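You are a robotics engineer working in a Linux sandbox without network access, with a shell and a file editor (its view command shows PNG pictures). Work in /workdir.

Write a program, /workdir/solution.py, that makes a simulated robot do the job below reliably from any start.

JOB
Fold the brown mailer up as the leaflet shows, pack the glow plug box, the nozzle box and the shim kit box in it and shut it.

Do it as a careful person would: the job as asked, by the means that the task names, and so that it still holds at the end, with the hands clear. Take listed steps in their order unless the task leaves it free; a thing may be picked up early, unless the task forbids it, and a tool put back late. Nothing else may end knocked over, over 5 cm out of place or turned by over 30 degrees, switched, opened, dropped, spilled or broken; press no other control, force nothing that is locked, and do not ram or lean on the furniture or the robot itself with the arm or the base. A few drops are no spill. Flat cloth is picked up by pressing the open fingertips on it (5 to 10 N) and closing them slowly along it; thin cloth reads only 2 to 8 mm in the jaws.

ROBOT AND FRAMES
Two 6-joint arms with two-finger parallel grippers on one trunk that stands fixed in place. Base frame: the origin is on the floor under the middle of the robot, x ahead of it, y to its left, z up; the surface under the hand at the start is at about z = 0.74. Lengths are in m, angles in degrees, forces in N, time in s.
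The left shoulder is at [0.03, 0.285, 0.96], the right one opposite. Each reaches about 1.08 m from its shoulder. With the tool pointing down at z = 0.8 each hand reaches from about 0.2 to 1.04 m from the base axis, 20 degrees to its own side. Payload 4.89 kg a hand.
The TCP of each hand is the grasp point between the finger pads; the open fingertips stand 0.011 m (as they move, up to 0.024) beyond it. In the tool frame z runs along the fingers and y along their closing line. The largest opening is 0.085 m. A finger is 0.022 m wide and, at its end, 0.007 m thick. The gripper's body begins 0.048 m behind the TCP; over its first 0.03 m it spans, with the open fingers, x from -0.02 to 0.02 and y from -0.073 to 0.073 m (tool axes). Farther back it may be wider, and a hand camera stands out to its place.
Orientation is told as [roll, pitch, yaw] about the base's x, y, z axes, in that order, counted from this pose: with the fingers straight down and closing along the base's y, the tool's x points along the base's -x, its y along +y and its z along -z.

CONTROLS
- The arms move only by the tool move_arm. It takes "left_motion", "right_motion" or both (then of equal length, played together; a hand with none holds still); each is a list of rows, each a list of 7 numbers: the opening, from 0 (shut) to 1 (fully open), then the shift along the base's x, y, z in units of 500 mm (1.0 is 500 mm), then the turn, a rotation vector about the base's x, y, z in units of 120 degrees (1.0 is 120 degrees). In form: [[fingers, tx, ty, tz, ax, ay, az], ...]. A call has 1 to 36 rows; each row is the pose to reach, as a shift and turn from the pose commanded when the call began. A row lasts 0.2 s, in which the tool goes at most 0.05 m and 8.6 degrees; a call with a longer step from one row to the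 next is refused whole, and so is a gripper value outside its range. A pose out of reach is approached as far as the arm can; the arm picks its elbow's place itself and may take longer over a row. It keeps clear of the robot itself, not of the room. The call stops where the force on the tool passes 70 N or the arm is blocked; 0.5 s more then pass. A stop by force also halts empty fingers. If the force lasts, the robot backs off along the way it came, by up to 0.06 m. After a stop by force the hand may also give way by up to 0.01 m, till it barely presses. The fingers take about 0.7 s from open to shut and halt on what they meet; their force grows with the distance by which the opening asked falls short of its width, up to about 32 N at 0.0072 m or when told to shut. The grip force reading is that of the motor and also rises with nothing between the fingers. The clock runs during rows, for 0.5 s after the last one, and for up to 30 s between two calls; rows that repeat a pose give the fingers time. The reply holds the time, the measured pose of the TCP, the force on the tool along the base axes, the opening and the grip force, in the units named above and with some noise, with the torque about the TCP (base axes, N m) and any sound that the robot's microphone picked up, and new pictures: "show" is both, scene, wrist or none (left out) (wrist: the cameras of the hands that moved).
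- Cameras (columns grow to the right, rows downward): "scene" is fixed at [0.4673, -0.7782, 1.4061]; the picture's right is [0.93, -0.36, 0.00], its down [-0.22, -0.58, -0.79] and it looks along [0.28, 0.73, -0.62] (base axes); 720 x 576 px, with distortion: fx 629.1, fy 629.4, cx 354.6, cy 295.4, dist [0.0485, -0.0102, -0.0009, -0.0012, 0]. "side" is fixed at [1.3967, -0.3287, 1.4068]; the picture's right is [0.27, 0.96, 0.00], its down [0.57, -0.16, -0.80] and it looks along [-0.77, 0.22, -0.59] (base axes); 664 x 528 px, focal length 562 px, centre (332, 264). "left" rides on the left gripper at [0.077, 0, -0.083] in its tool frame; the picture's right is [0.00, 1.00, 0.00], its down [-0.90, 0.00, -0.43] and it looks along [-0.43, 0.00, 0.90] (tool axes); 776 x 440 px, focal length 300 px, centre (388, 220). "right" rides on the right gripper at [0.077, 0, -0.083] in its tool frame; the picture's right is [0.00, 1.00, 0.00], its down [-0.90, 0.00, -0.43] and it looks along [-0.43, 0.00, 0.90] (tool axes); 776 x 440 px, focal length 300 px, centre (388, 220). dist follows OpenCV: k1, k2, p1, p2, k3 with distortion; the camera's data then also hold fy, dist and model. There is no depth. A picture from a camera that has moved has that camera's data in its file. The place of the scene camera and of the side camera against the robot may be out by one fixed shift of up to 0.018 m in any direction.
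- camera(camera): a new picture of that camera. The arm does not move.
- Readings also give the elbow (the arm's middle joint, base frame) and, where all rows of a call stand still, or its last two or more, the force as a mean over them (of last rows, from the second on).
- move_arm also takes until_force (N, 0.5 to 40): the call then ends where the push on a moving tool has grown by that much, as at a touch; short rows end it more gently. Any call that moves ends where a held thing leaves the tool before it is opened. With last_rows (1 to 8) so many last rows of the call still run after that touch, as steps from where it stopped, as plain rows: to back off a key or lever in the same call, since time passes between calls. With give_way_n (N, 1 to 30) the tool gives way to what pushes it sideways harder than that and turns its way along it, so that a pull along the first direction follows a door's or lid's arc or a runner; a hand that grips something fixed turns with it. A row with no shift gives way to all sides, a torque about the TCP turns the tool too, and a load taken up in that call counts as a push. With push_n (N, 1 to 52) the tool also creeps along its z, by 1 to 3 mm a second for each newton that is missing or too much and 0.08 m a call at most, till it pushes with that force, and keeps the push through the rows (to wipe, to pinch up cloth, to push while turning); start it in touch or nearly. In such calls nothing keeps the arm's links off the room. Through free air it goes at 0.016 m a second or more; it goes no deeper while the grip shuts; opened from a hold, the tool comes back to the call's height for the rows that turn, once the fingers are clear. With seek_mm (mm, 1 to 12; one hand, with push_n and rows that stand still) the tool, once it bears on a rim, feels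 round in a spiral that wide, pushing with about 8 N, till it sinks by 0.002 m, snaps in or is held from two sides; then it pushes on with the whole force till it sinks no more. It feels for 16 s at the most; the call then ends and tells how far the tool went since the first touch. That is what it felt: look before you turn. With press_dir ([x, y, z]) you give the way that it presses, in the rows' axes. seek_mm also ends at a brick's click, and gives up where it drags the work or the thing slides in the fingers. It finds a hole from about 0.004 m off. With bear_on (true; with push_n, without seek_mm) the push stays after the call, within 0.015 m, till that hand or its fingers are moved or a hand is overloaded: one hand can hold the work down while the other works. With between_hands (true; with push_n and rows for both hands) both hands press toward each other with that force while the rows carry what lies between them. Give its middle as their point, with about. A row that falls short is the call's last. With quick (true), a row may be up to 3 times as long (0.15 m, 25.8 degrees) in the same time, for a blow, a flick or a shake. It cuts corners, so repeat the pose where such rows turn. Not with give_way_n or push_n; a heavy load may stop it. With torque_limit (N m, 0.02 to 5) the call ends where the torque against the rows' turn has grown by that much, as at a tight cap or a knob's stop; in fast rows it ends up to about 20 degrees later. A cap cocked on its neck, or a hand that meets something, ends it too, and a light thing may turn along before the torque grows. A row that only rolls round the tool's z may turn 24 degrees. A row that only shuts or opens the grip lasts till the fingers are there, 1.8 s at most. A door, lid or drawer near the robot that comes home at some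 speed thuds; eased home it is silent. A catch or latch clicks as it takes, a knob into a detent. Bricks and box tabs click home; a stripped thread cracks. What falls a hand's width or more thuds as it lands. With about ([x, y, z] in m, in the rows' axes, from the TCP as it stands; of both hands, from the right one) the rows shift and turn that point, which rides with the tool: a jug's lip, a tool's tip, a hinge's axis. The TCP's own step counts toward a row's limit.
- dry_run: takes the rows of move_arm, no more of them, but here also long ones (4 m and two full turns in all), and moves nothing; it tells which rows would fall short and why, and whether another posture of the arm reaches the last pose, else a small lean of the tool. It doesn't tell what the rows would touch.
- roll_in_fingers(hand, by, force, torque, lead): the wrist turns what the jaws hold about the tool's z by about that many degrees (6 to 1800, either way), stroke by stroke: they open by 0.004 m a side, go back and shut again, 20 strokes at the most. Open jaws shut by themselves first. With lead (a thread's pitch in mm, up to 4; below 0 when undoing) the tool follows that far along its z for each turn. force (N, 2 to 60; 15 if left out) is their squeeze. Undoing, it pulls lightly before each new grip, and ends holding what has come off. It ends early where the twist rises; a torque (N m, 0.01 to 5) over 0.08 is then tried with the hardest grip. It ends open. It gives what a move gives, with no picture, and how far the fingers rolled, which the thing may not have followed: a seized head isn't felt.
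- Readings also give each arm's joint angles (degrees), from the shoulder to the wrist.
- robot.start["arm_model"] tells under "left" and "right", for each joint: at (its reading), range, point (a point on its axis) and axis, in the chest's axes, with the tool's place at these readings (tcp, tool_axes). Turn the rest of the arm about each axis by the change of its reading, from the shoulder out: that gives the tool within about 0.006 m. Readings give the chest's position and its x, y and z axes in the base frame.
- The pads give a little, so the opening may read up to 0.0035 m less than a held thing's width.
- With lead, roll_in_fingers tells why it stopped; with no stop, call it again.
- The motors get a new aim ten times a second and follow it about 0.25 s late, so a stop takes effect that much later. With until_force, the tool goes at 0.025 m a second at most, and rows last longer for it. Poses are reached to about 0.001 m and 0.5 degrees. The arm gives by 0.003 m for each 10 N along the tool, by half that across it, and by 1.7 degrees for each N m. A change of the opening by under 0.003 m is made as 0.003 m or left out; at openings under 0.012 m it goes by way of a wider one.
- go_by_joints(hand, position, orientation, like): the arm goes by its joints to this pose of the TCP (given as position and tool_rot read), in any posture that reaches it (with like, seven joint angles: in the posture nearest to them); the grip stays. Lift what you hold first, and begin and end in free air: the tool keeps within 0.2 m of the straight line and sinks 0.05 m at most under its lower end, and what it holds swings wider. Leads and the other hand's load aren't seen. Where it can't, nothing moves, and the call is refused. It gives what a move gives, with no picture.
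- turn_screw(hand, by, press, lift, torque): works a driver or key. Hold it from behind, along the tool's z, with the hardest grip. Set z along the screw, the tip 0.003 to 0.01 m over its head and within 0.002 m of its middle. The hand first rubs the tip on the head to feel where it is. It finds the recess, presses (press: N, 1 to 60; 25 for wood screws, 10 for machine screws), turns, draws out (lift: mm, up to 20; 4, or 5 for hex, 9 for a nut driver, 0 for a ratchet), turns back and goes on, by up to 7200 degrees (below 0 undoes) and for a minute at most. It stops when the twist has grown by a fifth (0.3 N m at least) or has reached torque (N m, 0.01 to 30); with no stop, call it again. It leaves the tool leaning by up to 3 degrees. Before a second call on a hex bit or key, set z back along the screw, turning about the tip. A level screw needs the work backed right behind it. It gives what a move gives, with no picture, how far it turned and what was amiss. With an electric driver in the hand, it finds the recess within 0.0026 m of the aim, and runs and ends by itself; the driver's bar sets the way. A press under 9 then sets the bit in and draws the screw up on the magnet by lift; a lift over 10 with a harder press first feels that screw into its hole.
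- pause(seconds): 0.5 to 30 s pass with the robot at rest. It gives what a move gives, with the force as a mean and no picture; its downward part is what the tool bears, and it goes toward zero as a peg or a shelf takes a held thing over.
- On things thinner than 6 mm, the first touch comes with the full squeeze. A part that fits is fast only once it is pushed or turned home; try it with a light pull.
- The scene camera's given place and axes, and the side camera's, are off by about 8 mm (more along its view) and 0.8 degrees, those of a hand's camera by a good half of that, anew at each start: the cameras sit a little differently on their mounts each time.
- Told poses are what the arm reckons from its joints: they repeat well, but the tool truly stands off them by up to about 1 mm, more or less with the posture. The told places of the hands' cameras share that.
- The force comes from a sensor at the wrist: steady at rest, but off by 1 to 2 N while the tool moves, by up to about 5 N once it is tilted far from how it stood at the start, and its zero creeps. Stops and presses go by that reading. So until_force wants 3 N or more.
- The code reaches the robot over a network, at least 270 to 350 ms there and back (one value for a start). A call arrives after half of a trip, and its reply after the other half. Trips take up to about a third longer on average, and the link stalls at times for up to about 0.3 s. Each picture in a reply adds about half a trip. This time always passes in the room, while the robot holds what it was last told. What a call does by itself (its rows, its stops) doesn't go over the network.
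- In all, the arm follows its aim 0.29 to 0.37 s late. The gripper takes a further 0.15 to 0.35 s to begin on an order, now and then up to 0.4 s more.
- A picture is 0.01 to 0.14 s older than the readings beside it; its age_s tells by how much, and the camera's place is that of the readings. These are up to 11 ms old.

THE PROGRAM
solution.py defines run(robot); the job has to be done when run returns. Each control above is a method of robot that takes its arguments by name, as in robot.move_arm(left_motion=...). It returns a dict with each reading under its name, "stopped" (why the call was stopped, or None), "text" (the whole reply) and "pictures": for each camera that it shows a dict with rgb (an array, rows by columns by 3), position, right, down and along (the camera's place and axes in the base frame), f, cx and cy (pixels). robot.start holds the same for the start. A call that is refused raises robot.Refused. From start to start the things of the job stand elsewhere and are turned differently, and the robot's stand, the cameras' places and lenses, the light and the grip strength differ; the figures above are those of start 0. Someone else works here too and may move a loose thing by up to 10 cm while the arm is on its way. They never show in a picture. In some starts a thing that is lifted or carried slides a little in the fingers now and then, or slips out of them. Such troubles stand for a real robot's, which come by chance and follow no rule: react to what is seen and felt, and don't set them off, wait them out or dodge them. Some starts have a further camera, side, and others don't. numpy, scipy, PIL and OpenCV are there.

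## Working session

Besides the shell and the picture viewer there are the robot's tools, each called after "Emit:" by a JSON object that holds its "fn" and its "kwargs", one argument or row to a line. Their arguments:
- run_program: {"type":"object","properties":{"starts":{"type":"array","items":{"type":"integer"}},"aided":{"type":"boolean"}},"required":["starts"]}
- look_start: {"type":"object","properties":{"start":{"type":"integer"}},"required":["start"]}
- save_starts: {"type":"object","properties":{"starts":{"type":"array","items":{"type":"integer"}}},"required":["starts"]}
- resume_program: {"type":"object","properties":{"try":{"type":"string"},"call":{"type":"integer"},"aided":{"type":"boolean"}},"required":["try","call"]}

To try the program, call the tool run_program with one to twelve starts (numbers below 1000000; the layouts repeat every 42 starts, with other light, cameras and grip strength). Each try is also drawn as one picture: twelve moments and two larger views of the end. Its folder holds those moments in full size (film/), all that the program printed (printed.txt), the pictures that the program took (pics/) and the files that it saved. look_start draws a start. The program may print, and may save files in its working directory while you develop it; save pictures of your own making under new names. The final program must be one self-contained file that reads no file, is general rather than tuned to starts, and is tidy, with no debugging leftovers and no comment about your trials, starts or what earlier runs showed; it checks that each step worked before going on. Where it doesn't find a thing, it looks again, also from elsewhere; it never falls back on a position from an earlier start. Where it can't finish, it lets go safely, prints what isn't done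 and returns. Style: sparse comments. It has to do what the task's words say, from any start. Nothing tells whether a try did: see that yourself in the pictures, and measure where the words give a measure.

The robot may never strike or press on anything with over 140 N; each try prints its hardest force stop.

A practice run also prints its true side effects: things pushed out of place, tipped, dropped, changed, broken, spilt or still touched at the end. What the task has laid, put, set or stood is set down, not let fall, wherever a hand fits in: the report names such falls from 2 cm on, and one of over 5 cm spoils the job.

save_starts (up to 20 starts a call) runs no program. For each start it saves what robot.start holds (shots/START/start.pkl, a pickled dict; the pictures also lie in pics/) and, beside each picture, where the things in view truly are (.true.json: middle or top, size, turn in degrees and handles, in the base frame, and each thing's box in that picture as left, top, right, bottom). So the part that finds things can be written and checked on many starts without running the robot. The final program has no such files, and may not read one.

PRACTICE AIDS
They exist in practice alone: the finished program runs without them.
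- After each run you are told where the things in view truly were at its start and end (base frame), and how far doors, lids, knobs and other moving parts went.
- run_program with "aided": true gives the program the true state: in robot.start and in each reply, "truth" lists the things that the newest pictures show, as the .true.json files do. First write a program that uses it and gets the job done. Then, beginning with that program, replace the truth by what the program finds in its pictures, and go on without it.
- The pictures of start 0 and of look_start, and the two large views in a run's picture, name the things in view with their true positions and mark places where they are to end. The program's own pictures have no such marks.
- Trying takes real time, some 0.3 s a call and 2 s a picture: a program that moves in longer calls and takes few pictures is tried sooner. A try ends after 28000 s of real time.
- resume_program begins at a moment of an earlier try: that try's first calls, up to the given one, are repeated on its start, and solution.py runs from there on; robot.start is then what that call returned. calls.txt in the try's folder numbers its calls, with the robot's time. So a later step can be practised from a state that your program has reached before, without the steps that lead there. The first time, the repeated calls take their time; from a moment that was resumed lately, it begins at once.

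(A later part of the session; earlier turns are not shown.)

View /workdir/pics/m0.png

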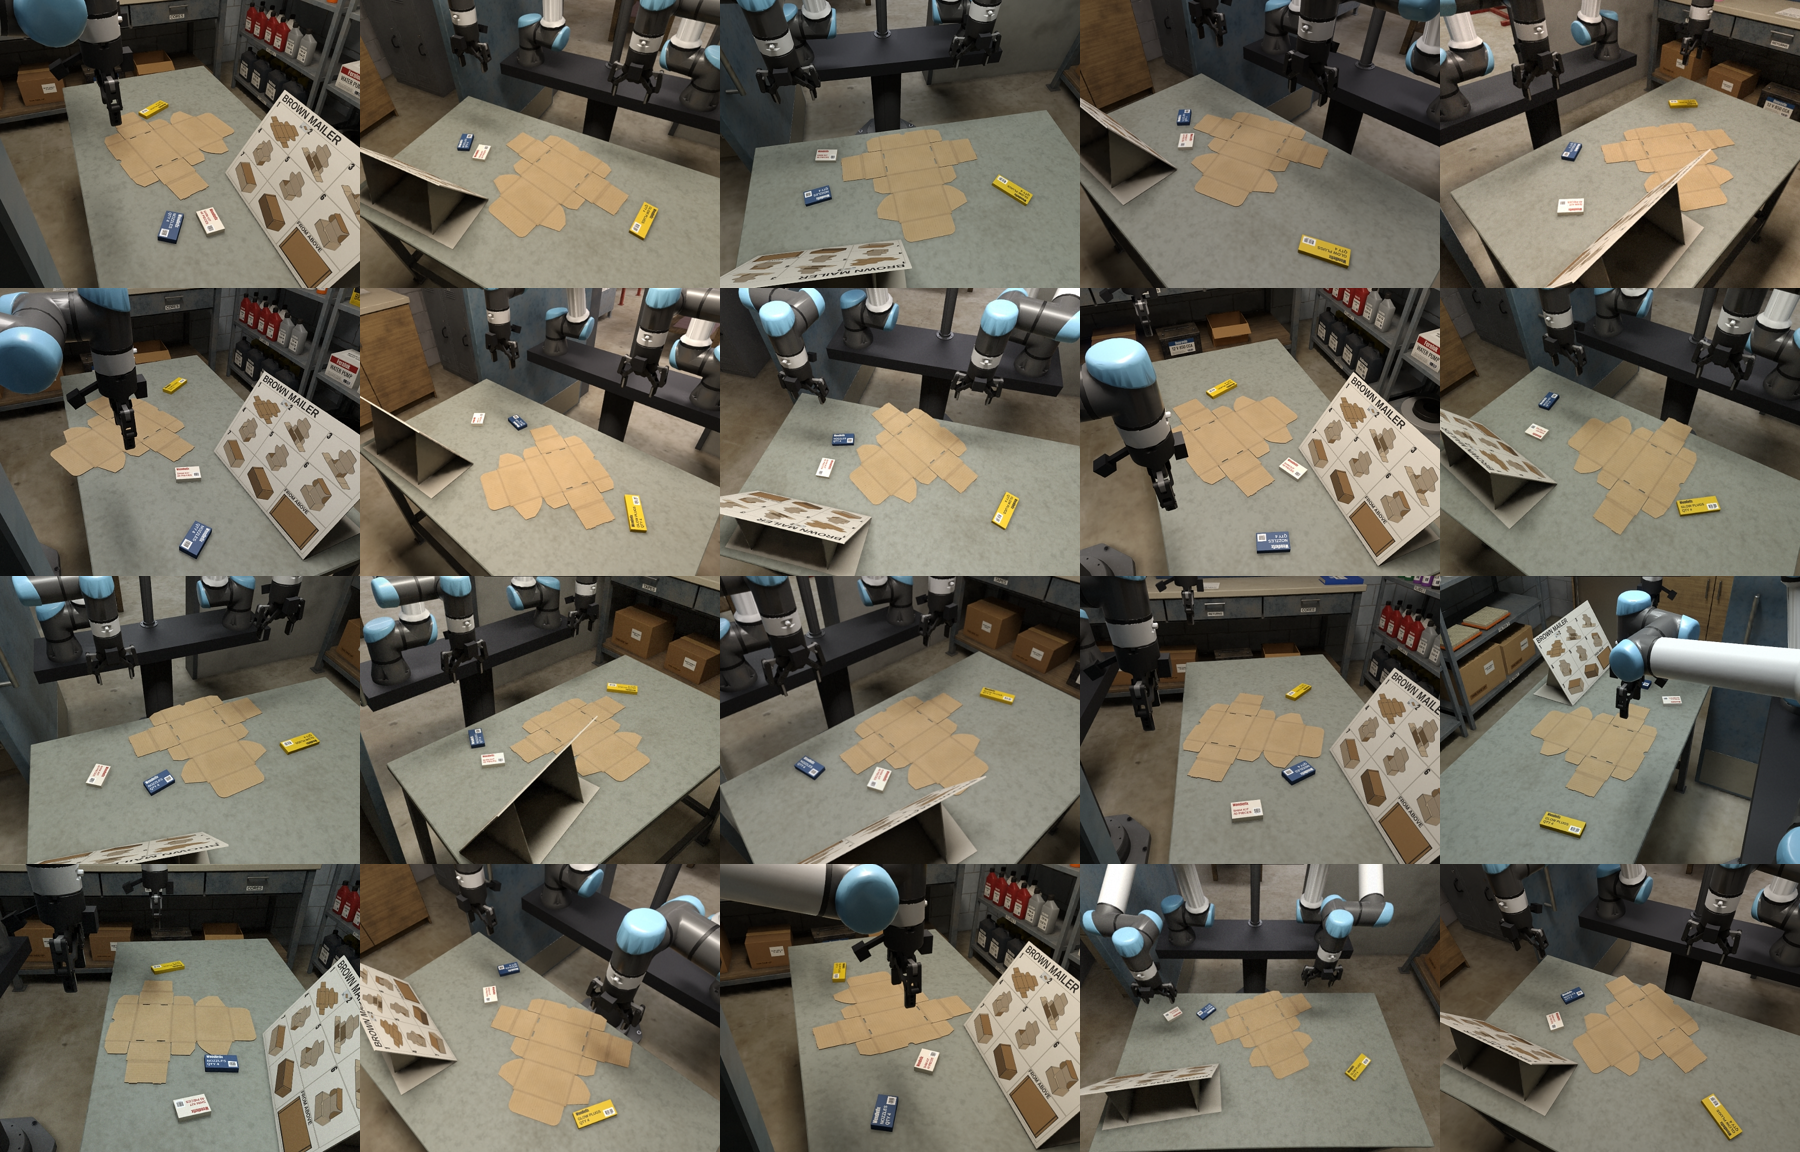

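View /workdir/pics/m1.png

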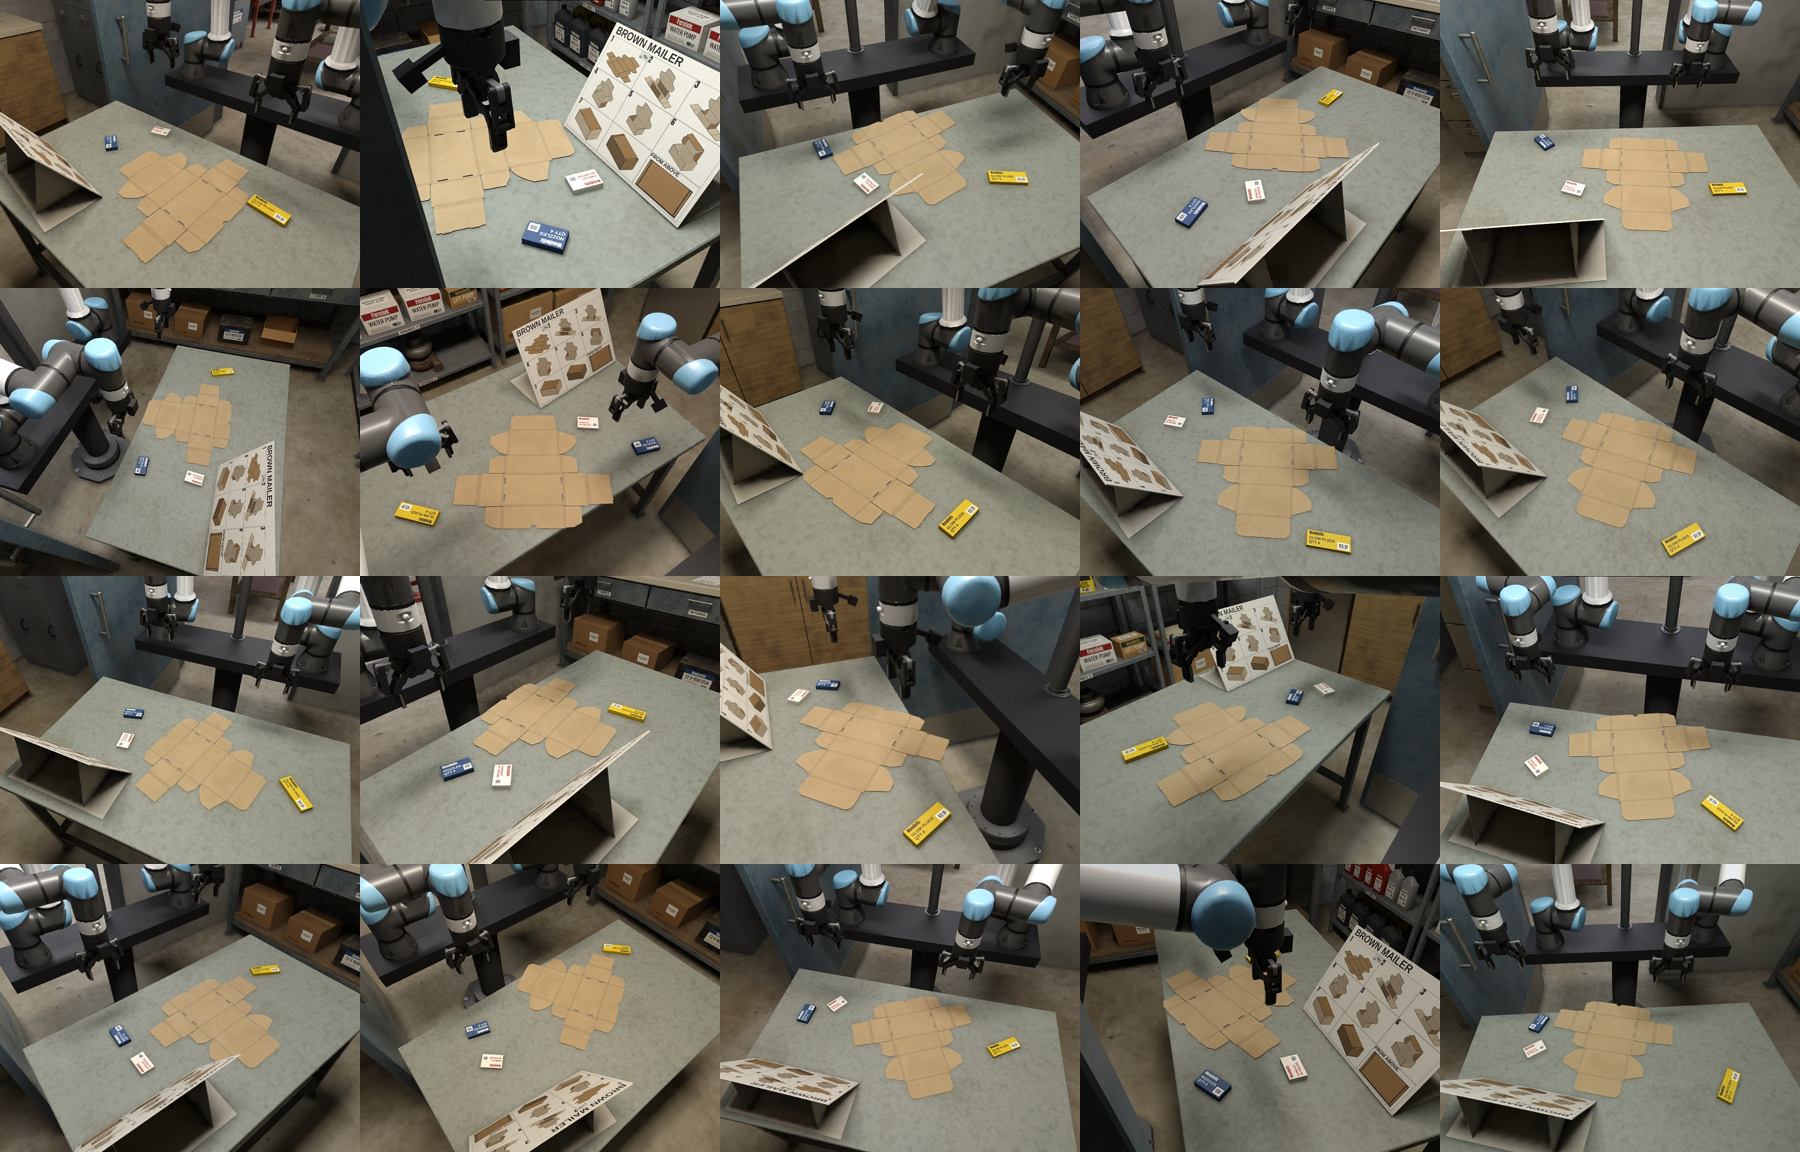

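```bash
cd /workdir; cat > solution.py <<'EOF'
import numpy as np
from PIL import Image
def run(robot):
    print(dir(robot))
    s=robot.start
    for t in s.get('truth',[]): print(t)
    r=robot.go_by_joints(hand='right',position=[0.72,-0.36,1.0],orientation=[0,-30,0])
    print(r['text'])
    r=robot.camera(camera='right')
    print(r['text'])
    r=robot.go_by_joints(hand='right',position=[0.76,-0.27,0.99],orientation=[0,-30,0])
    r=robot.camera(camera='right')
    r=robot.go_by_joints(hand='right',position=[0.76,-0.45,0.99],orientation=[0,-30,0])
    r=robot.camera(camera='right')
    r=robot.go_by_joints(hand='right',position=[0.72,-0.27,0.92],orientation=[0,-30,0])
    r=robot.camera(camera='right')
    r=robot.go_by_joints(hand='right',position=[0.72,-0.45,0.92],orientation=[0,-30,0])
    r=robot.camera(camera='right')
    r=robot.go_by_joints(hand='right',position=[0.55,-0.35,1.05],orientation=[0,0,0])
    for p in ([0.72,0.0,0.95],[0.85,0.05,0.95],[0.70,0.2,0.88],[0.70,-0.1,0.88],[0.9,0.1,0.88]):
        r=robot.go_by_joints(hand='left',position=p,orientation=[0,15,0])
        r=robot.camera(camera='left')
        print(r['text'])
        for t in r.get('truth',[]): print(t)
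EOF
```

```text
(no output)
```

Emit:
{"fn": "run_program", "kwargs": {
  "starts": [0],
  "aided": true
}}

```text
start 0: the program crashed; ended at 20 s after 14 calls; force stops 0; side effects: none; picture: runs/004_start0/film.png
truly, at the start (base frame, m): brown mailer middle [0.674, 0.049, 0.741], turned -77.0 degrees; glow plug box middle [0.748, 0.283, 0.748], turned -152.0 degrees; brown mailer inside top [0.677, 0.05, 0.743], turned -77.0 degrees; nozzle box middle [0.62, -0.288, 0.748], turned -124.0 degrees; shim kit box middle [0.721, -0.308, 0.748], turned -91.0 degrees; brown mailer left front ear middle [0.558, 0.147, 0.741], turned to -0.0 degrees (shut 90.0, open 0.0); brown mailer left outer wall middle [0.644, 0.181, 0.741], turned to -0.0 degrees (shut 90.0, open 0.0); brown mailer left wall top middle [0.636, 0.22, 0.741], turned to 0.0 degrees (shut 90.0, open 0.0); brown mailer left inner wall middle [0.627, 0.258, 0.741], turned to 0.0 degrees (shut 90.0, open 0.0); brown mailer front wall middle [0.583, 0.029, 0.741], turned to -0.0 degrees (shut 90.0, open 0.0); brown mailer left back ear middle [0.737, 0.186, 0.741], turned to 0.0 degrees (shut 90.0, open 0.0); brown mailer back wall middle [0.764, 0.069, 0.741], turned to -0.0 degrees (shut 90.0, open 0.0); brown mailer right front ear middle [0.61, -0.088, 0.741], turned to -0.0 degrees (shut 90.0, open 0.0); brown mailer left lid wing middle [0.828, 0.2, 0.741], turned to 0.0 degrees (shut 90.0, open 0.0); brown mailer right inner wall middle [0.72, -0.16, 0.741], turned to 0.0 degrees (shut 90.0, open 0.0); brown mailer right wall top middle [0.711, -0.122, 0.741], turned to 0.0 degrees (shut 90.0, open 0.0)
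truly, at the end (base frame, m): brown mailer middle [0.674, 0.049, 0.741], turned -77.0 degrees; glow plug box middle [0.748, 0.283, 0.748], turned -152.0 degrees; brown mailer inside top [0.677, 0.05, 0.743], turned -77.0 degrees; nozzle box middle [0.62, -0.288, 0.748], turned -124.0 degrees; shim kit box middle [0.721, -0.308, 0.748], turned -91.0 degrees; brown mailer back wall middle [0.764, 0.069, 0.741], turned to -0.0 degrees (shut 90.0, open 0.0); brown mailer right outer wall middle [0.703, -0.083, 0.741], turned to -0.0 degrees (shut 90.0, open 0.0); brown mailer right back ear middle [0.789, -0.048, 0.741], turned to 0.0 degrees (shut 90.0, open 0.0); brown mailer right wall top middle [0.711, -0.122, 0.741], turned to 0.0 degrees (shut 90.0, open 0.0); brown mailer front wall middle [0.583, 0.029, 0.741], turned to -0.0 degrees (shut 90.0, open 0.0); brown mailer right front ear middle [0.61, -0.088, 0.741], turned to -0.0 degrees (shut 90.0, open 0.0); brown mailer right inner wall middle [0.72, -0.16, 0.741], turned to 0.0 degrees (shut 90.0, open 0.0); brown mailer right lid wing middle [0.878, -0.023, 0.741], turned to 0.0 degrees (shut 90.0, open 0.0); brown mailer lid middle [0.854, 0.089, 0.741], turned to -0.0 degrees (shut 90.0, open 0.0); brown mailer left back ear middle [0.737, 0.186, 0.741], turned to 0.0 degrees (shut 90.0, open 0.0); brown mailer left outer wall middle [0.644, 0.181, 0.741], turned to -0.0 degrees (shut 90.0, open 0.0)
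truly, parts that move: brown mailer left front ear turns from 90 (shut) to 0 (open) degrees: -0 at the start, -0 to -0 on the way, -0 at the end; brown mailer left outer wall turns from 90 (shut) to 0 (open) degrees: -0 at the start, -0 to -0 on the way, -0 at the end; brown mailer left wall top turns from 90 (shut) to 0 (open) degrees: 0 at the start, 0 to 0 on the way, 0 at the end; brown mailer left inner wall turns from 90 (shut) to 0 (open) degrees: 0 at the start, 0 to 0 on the way, 0 at the end; brown mailer front wall turns from 90 (shut) to 0 (open) degrees: -0 at the start, -0 to -0 on the way, -0 at the end; brown mailer left back ear turns from 90 (shut) to 0 (open) degrees: 0 at the start, 0 to 0 on the way, 0 at the end; brown mailer back wall turns from 90 (shut) to 0 (open) degrees: -0 at the start, -0 to -0 on the way, -0 at the end; brown mailer right front ear turns from 90 (shut) to 0 (open) degrees: -0 at the start, -0 to -0 on the way, -0 at the end
n': [90.0, 0.0]}
{'name': 'brown mailer right back ear', 'centre': [0.789, -0.048, 0.741], 'handles': [[0.789, -0.068, 0.741]], 'moves': 'turns', 'axis': [-0.98, -0.22, 0.0], 'pivot': [0.786, -0.023, 0.741], 'now': 0.0, 'shut_open': [90.0, 0.0]}
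{'name': 'brown mailer right wall top', 'centre': [0.711, -0.122, 0.741], 'moves': 'turns', 'axis': [-0.98, -0.22, 0.0], 'pivot': [0.711, -0.118, 0.741], 'now': 0.0, 'shut_open': [90.0, 0.0]}
{'name': 'brown mailer front wall', 'centre': [0.583, 0.029, 0.741], 'moves': 'turns', 'axis': [-0.22, 0.98, 0.0], 'pivot': [0.618, 0.037, 0.741], 'now': -0.0, 'shut_open': [90.0, 0.0]}
{'name': 'brown mailer right front ear', 'centre': [0.61, -0.088, 0.741], 'handles': [[0.618, -0.106, 0.741]], 'moves': 'turns', 'axis': [-0.98, -0.22, 0.0], 'pivot': [0.603, -0.064, 0.741], 'now': -0.0, 'shut_open': [90.0, 0.0]}
{'name': 'brown mailer right inner wall', 'centre': [0.72, -0.16, 0.741], 'handles': [[0.726, -0.188, 0.741]], 'moves': 'turns', 'axis': [-0.98, -0.22, 0.0], 'pivot': [0.712, -0.125, 0.741], 'now': 0.0, 'shut_open': [90.0, 0.0]}
{'name': 'brown mailer right lid wing', 'centre': [0.878, -0.023, 0.741], 'handles': [[0.894, -0.048, 0.741]], 'moves': 'turns', 'axis': [-0.98, -0.22, 0.0], 'pivot': [0.871, 0.004, 0.741], 'now': 0.0, 'shut_open': [90.0, 0.0]}
{'name': 'brown mailer lid', 'centre': [0.854, 0.089, 0.741], 'moves': 'turns', 'axis': [0.22, -0.98, 0.0], 'pivot': [0.8, 0.077, 0.741], 'now': -0.0, 'shut_open': [90.0, 0.0]}
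{'name': 'brown mailer left back ear', 'centre': [0.737, 0.186, 0.741], 'handles': [[0.729, 0.204, 0.741]], 'moves': 'turns', 'axis': [0.98, 0.22, 0.0], 'pivot': [0.745, 0.162, 0.741], 'now': 0.0, 'shut_open': [90.0, 0.0]}
{'name': 'brown mailer left outer wall', 'centre': [0.644, 0.181, 0.741], 'moves': 'turns', 'axis': [0.98, 0.22, 0.0], 'pivot': [0.652, 0.145, 0.741], 'now': -0.0, 'shut_open': [90.0, 0.0]}
Traceback (most recent call last):
  File "solution.py", line 21, in run
    r=robot.go_by_joints(hand='left',position=p,orientation=[0,15,0])
Refused: it found no way there; nothing moved
```

```bash
cd /workdir; ls -R runs/004_start0; head -c 1500 runs/004_start0/printed.txt; cat runs/004_start0/calls.txt
```

```text
runs/004_start0:
calls.txt
film
film.png
pics
printed.txt
solution.py

runs/004_start0/film:
00_0s.png
01_0s.png
02_5s.png
03_5s.png
04_5s.png
05_11s.png
06_11s.png
07_16s.png
08_16s.png
09_16s.png
10_20s.png
11_20s.png

runs/004_start0/pics:
000_left.json
000_left.png
000_right.json
000_right.png
000_scene.json
000_scene.png
000_side.json
000_side.png
002_right.json
002_right.png
004_right.json
004_right.png
007_right.json
007_right.png
010_right.json
010_right.png
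012_right.json
012_right.png
016_left.json
016_left.png
['Refused', '__class__', '__copy__', '__deepcopy__', '__delattr__', '__dict__', '__dir__', '__doc__', '__eq__', '__firstlineno__', '__format__', '__ge__', '__getattr__', '__getattribute__', '__getstate__', '__gt__', '__hash__', '__init__', '__init_subclass__', '__le__', '__lt__', '__module__', '__ne__', '__new__', '__reduce__', '__reduce_ex__', '__repr__', '__setattr__', '__sizeof__', '__static_attributes__', '__str__', '__subclasshook__', '__weakref__', '_answer', '_n', 'start']
{'name': 'brown mailer', 'centre': [0.674, 0.049, 0.741], 'size': [0.196, 0.113, 0.003], 'yaw': -77.0, 'tilt': 0, 'foot_top_z': [0.74, 0.743]}
{'name': 'glow plug box', 'centre': [0.748, 0.283, 0.748], 'size': [0.125, 0.046, 0.016], 'yaw': -152.0, 'tilt': 0, 'foot_top_z': [0.74, 0.756]}
{'name': 'brown mailer inside', 'top': [0.677, 0.05, 0.743], 'size': [0.152, 0.086], 'yaw': -77.0}
{'name': 'nozzle box', 'centre': [0.62, -0.288, 0.748], 'size': [0.085, 0.048, 0.017], 'yaw': -124.0, 'tilt': 0, 'foot_top_z': [0.74, 0.757]}
{'name': 'shim kit box', 'centre': [0.721, -0.308, 0.748], 'size': [0.075, 0.05, 0.016], 'yaw': -91.0, 'tilt': 0, 'foot_top_z': [0.74, 0.756]}
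{'name': 'brown mailer left front ear', 'centre': [0.558, 0.147, 0.741], 'handles': [[0.558, 0.166, 0.741]], 'moves': 'turns', 'axis': [0.98, 0.22, 0.0], 'pivot': [0.561, 0.121, 0.741], 'now': -0.0, 'shut_open': [90.0, 0.0]}
{'name': 'brown mailer left outer wall', 'centre': [0.644, 0.181, 0.741], 'moves': 'turns', 'axis': [0.98, 0.22, 0.0],1 2.0 s go_by_joints
2 2.4 s camera
3 4.8 s go_by_joints
4 5.1 s camera
5 7.7 s go_by_joints
6 8.0 s camera
7 10.6 s go_by_joints
8 11.0 s camera
9 13.6 s go_by_joints
10 13.9 s camera
11 16.4 s go_by_joints
12 18.7 s go_by_joints
13 19.0 s camera
```

```bash
cd /workdir; python3 -c "
from PIL import Image
ims=[Image.open(f'runs/004_start0/pics/{n}.png') for n in ['002_right','004_right','007_right','010_right','012_right','016_left']]
im=Image.new('RGB',(776*2,440*3))
for i,x in enumerate(ims): im.paste(x.rotate(180),((i%2)*776,(i//2)*440))
im.save('pics/a.png')
"
```

```text
(no output)
```

View /workdir/pics/a.png

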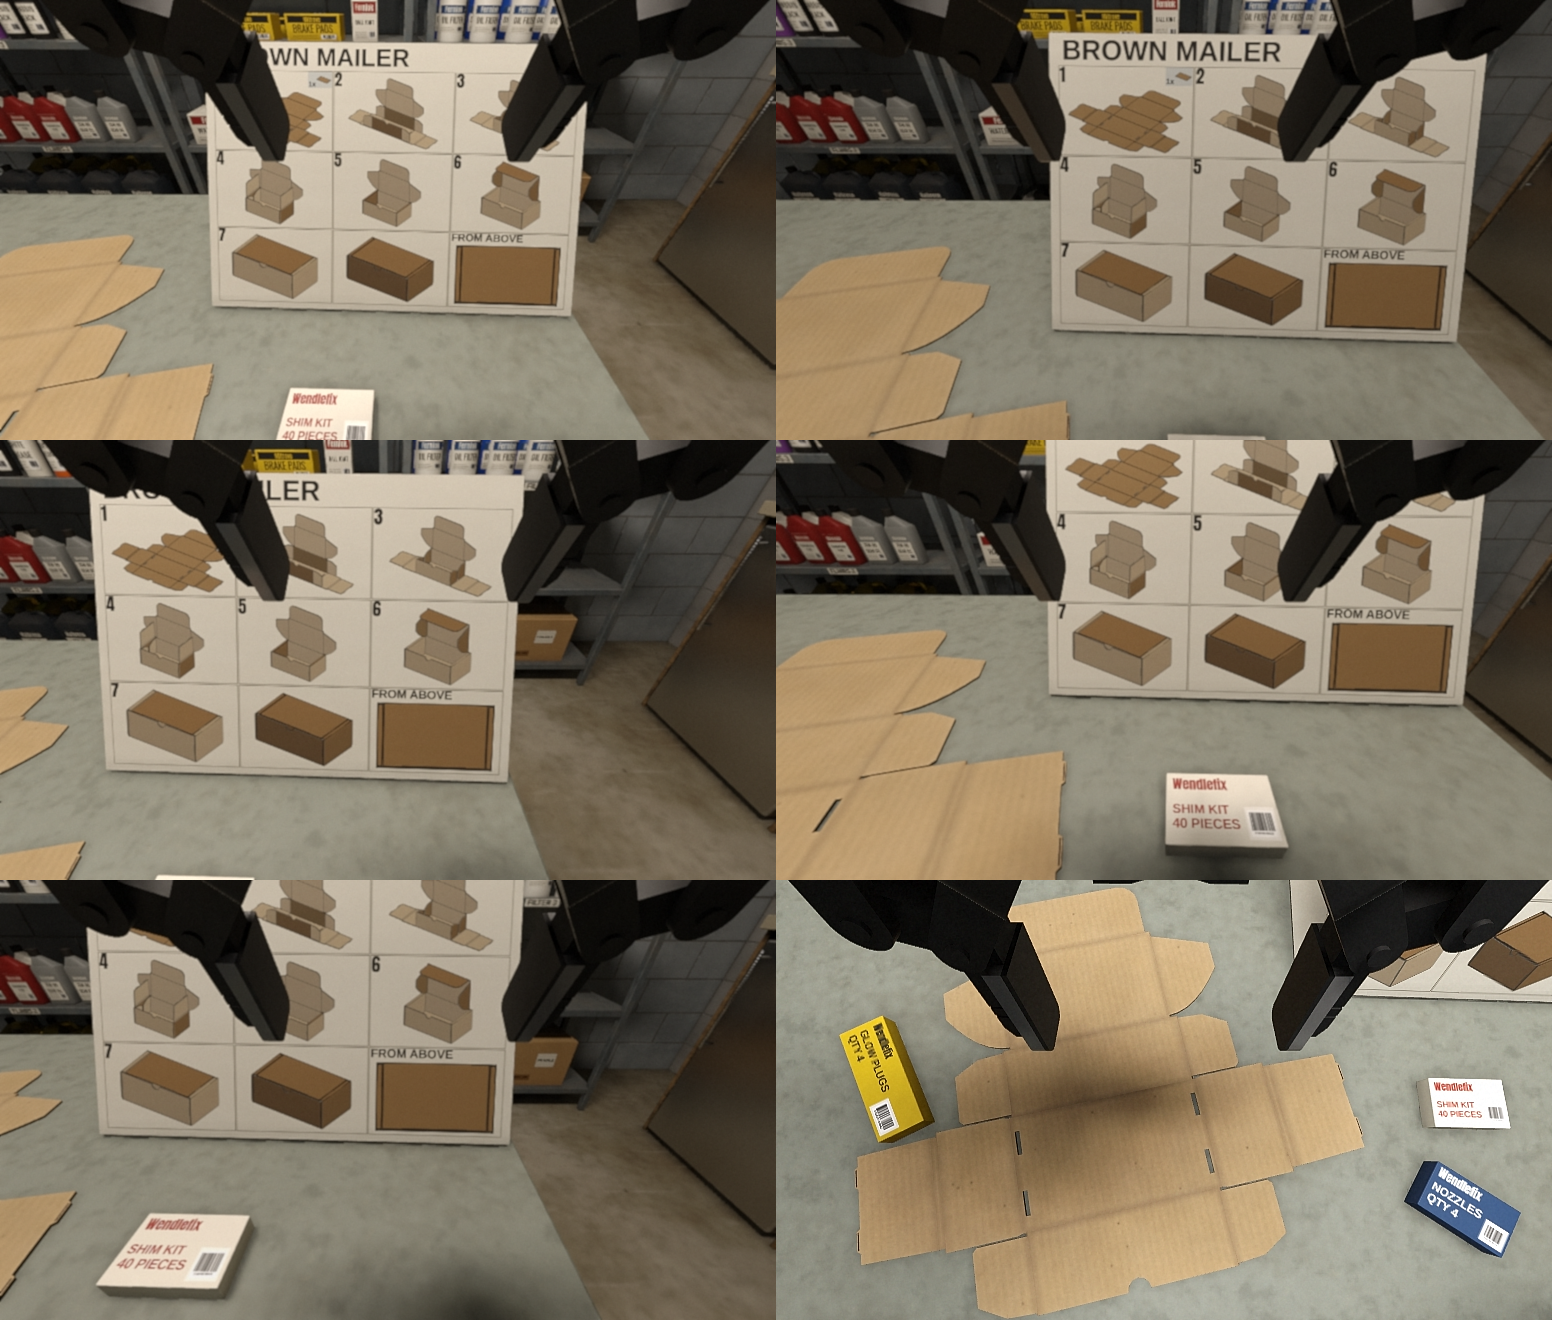

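```bash
cd /workdir; python3 -c "
from PIL import Image
a=Image.open('runs/004_start0/pics/002_right.png').rotate(180).crop((205,60,585,320)).resize((1140,780),Image.LANCZOS)
b=Image.open('runs/004_start0/pics/007_right.png').rotate(180).crop((360,60,520,250)).resize((640,760),Image.LANCZOS)
im=Image.new('RGB',(1780,780)); im.paste(a,(0,0)); im.paste(b,(1140,0)); im.save('pics/a.png')
"
cat > lib0.py <<'EOF'
import numpy as np, cv2, json
def project(cam,P):
    P=np.asarray(P,float)
    d=P-np.array(cam['position'])
    x=d@np.array(cam['right']);y=d@np.array(cam['down']);z=d@np.array(cam['along'])
    x=x/z;y=y/z
    if 'dist' in cam and cam['dist'] is not None:
        k1,k2,p1,p2,k3=cam['dist'];r2=x*x+y*y
        s=1+k1*r2+k2*r2*r2+k3*r2**3
        x,y=x*s+2*p1*x*y+p2*(r2+2*x*x),y*s+p1*(r2+2*y*y)+2*p2*x*y
    return np.stack([cam['f']*x+cam['cx'],cam.get('fy',cam['f'])*y+cam['cy']],-1)
def load(p):
    cam=json.load(open(p+'.json')); cam['rgb']=cv2.imread(p+'.png')[:,:,::-1].copy(); return cam
def rect(cam,c,yaw,ur,vr,res,z=0.743):
    a=np.radians(yaw);U=np.array([np.cos(a),np.sin(a)]);V=np.array([-np.sin(a),np.cos(a)])
    u=np.arange(ur[0],ur[1],res);v=np.arange(vr[1],vr[0],-res)
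    uu,vv=np.meshgrid(u,v)
    P=np.concatenate([np.array(c)+uu[...,None]*U+vv[...,None]*V,np.full(uu.shape+(1,),z)],-1)
    q=project(cam,P).astype(np.float32)
    return cv2.remap(cam['rgb'],q[...,0],q[...,1],cv2.INTER_CUBIC)
EOF
python3 -c "
from lib0 import *
cam=load('runs/004_start0/pics/016_left')
im=rect(cam,[0.674,0.049],-77.3,(-0.27,0.27),(-0.15,0.33),0.0004)
for u in np.arange(-0.25,0.26,0.05):
    x=int((u+0.27)/0.0004); cv2.line(im,(x,0),(x,12),(255,0,0),1); cv2.putText(im,'%d'%round(u*1000),(x,25),0,0.5,(255,0,0))
for v in np.arange(-0.1,0.33,0.05):
    y=int((0.33-v)/0.0004); cv2.line(im,(0,y),(12,y),(255,0,0),1); cv2.putText(im,'%d'%round(v*1000),(15,y),0,0.5,(255,0,0))
cv2.imwrite('pics/b.png',im[:,:,::-1])
"
python3 - <<'EOF'
import json,numpy as np,collections
acc=collections.defaultdict(list)
for s in range(42):
    seen={}
    for c in ['scene','left','right','side']:
        d=json.load(open(f'/workdir/shots/{s}/pics/000_{c}.true.json'))
        for x in d['things']: seen[x['name']]=x
    m=seen['brown mailer'];c=np.array(m['centre'][:2])
    if 'brown mailer front wall' in seen and 'brown mailer back wall' in seen:
        pass
    a=np.radians(m['yaw'])
    if 'brown mailer left inner wall' in seen and 'brown mailer right inner wall' in seen:
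        d=np.array(seen['brown mailer right inner wall']['centre'][:2])-seen['brown mailer left inner wall']['centre'][:2]; a=np.arctan2(d[1],d[0])
    R=np.array([[np.cos(a),np.sin(a)],[-np.sin(a),np.cos(a)]])
    for k,x in seen.items():
        if k.startswith('brown mailer '):
            for f in ['centre','pivot','top']:
                if f in x: acc[k,f].append(R@(np.array(x[f][:2])-c))
            if 'handles' in x: acc[k,'handle'].append(R@(np.array(x['handles'][0][:2])-c))
for k in sorted(acc): print(k,len(acc[k]),np.round(np.mean(acc[k],0)*1000,1),np.round(np.std(acc[k],0)*1000,1))
EOF
```

```text
('brown mailer back wall', 'centre') 30 [-0.  93.1] [0.6 0.4]
('brown mailer back wall', 'pivot') 30 [ 0.1 56.4] [0.4 0.5]
('brown mailer front wall', 'centre') 32 [  0.1 -92.8] [0.5 0.4]
('brown mailer front wall', 'pivot') 32 [  0.1 -56.5] [0.5 0.4]
('brown mailer inside', 'top') 42 [0.1 3.9] [0.5 0.4]
('brown mailer left back ear', 'centre') 38 [-120.1   91.6] [0.4 0.6]
('brown mailer left back ear', 'handle') 38 [-139.3   87.7] [0.4 0.7]
('brown mailer left back ear', 'pivot') 38 [-94.9  93.6] [0.5 0.5]
('brown mailer left front ear', 'centre') 32 [-120.3  -91.7] [0.5 0.6]
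('brown mailer left front ear', 'handle') 32 [-139.3  -87.9] [0.4 0.7]
('brown mailer left front ear', 'pivot') 32 [-94.8 -93.8] [0.6 0.5]
('brown mailer left inner wall', 'centre') 37 [-2.14e+02 -1.00e-01] [0.4 0.7]
('brown mailer left inner wall', 'handle') 37 [-242.3    0. ] [0.4 0.8]
('brown mailer left inner wall', 'pivot') 37 [-178.   -0.] [0.5 0.7]
('brown mailer left lid wing', 'centre') 26 [-114.1  183.9] [0.7 0.6]
('brown mailer left lid wing', 'handle') 26 [-143.1  194.4] [0.6 0.7]
('brown mailer left lid wing', 'pivot') 26 [-87.2 182.7] [0.6 0.5]
('brown mailer left outer wall', 'centre') 35 [-1.35e+02 -1.00e-01] [0.4 0.7]
('brown mailer left outer wall', 'pivot') 35 [-98.3  -0.1] [0.5 0.5]
('brown mailer left wall top', 'centre') 37 [-1.748e+02 -1.000e-01] [0.5 0.7]
('brown mailer left wall top', 'pivot') 37 [-1.713e+02 -1.000e-01] [0.4 0.6]
('brown mailer lid', 'centre') 16 [ -0.  184.5] [1.  0.4]
('brown mailer lid', 'pivot') 16 [1.000e-01 1.296e+02] [0.8 0.4]
('brown mailer right back ear', 'centre') 20 [120.3  91.7] [0.6 0.5]
('brown mailer right back ear', 'handle') 20 [139.4  87.8] [0.7 0.6]
('brown mailer right back ear', 'pivot') 20 [94.9 93.9] [0.6 0.5]
('brown mailer right front ear', 'centre') 27 [120.2 -91.7] [0.6 0.5]
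('brown mailer right front ear', 'handle') 27 [139.3 -87.8] [0.5 0.5]
('brown mailer right front ear', 'pivot') 27 [ 94.9 -93.8] [0.4 0.4]
('brown mailer right inner wall', 'centre') 35 [214.1  -0. ] [0.4 0.4]
('brown mailer right inner wall', 'handle') 35 [ 2.425e+02 -1.000e-01] [0.4 0.5]
('brown mailer right inner wall', 'pivot') 35 [ 1.782e+02 -1.000e-01] [0.4 0.4]
('brown mailer right lid wing', 'centre') 16 [114.2 184. ] [0.9 0.4]
('brown mailer right lid wing', 'handle') 16 [143.  194.5] [0.9 0.6]
('brown mailer right lid wing', 'pivot') 16 [ 87.1 182.8] [0.8 0.4]
('brown mailer right outer wall', 'centre') 28 [ 1.351e+02 -1.000e-01] [0.4 0.3]
('brown mailer right outer wall', 'pivot') 28 [98.4 -0. ] [0.5 0.4]
('brown mailer right wall top', 'centre') 34 [174.9  -0. ] [0.5 0.4]
('brown mailer right wall top', 'pivot') 34 [ 1.714e+02 -1.000e-01] [0.4 0.4]
('brown mailer tuck flap', 'centre') 12 [-1.000e-01  2.722e+02] [1.4 0.4]
('brown mailer tuck flap', 'handle') 12 [-2.000e-01  2.972e+02] [1.5 0.2]
('brown mailer tuck flap', 'pivot') 12 [-2.000e-01  2.392e+02] [1.2 0.4]
```

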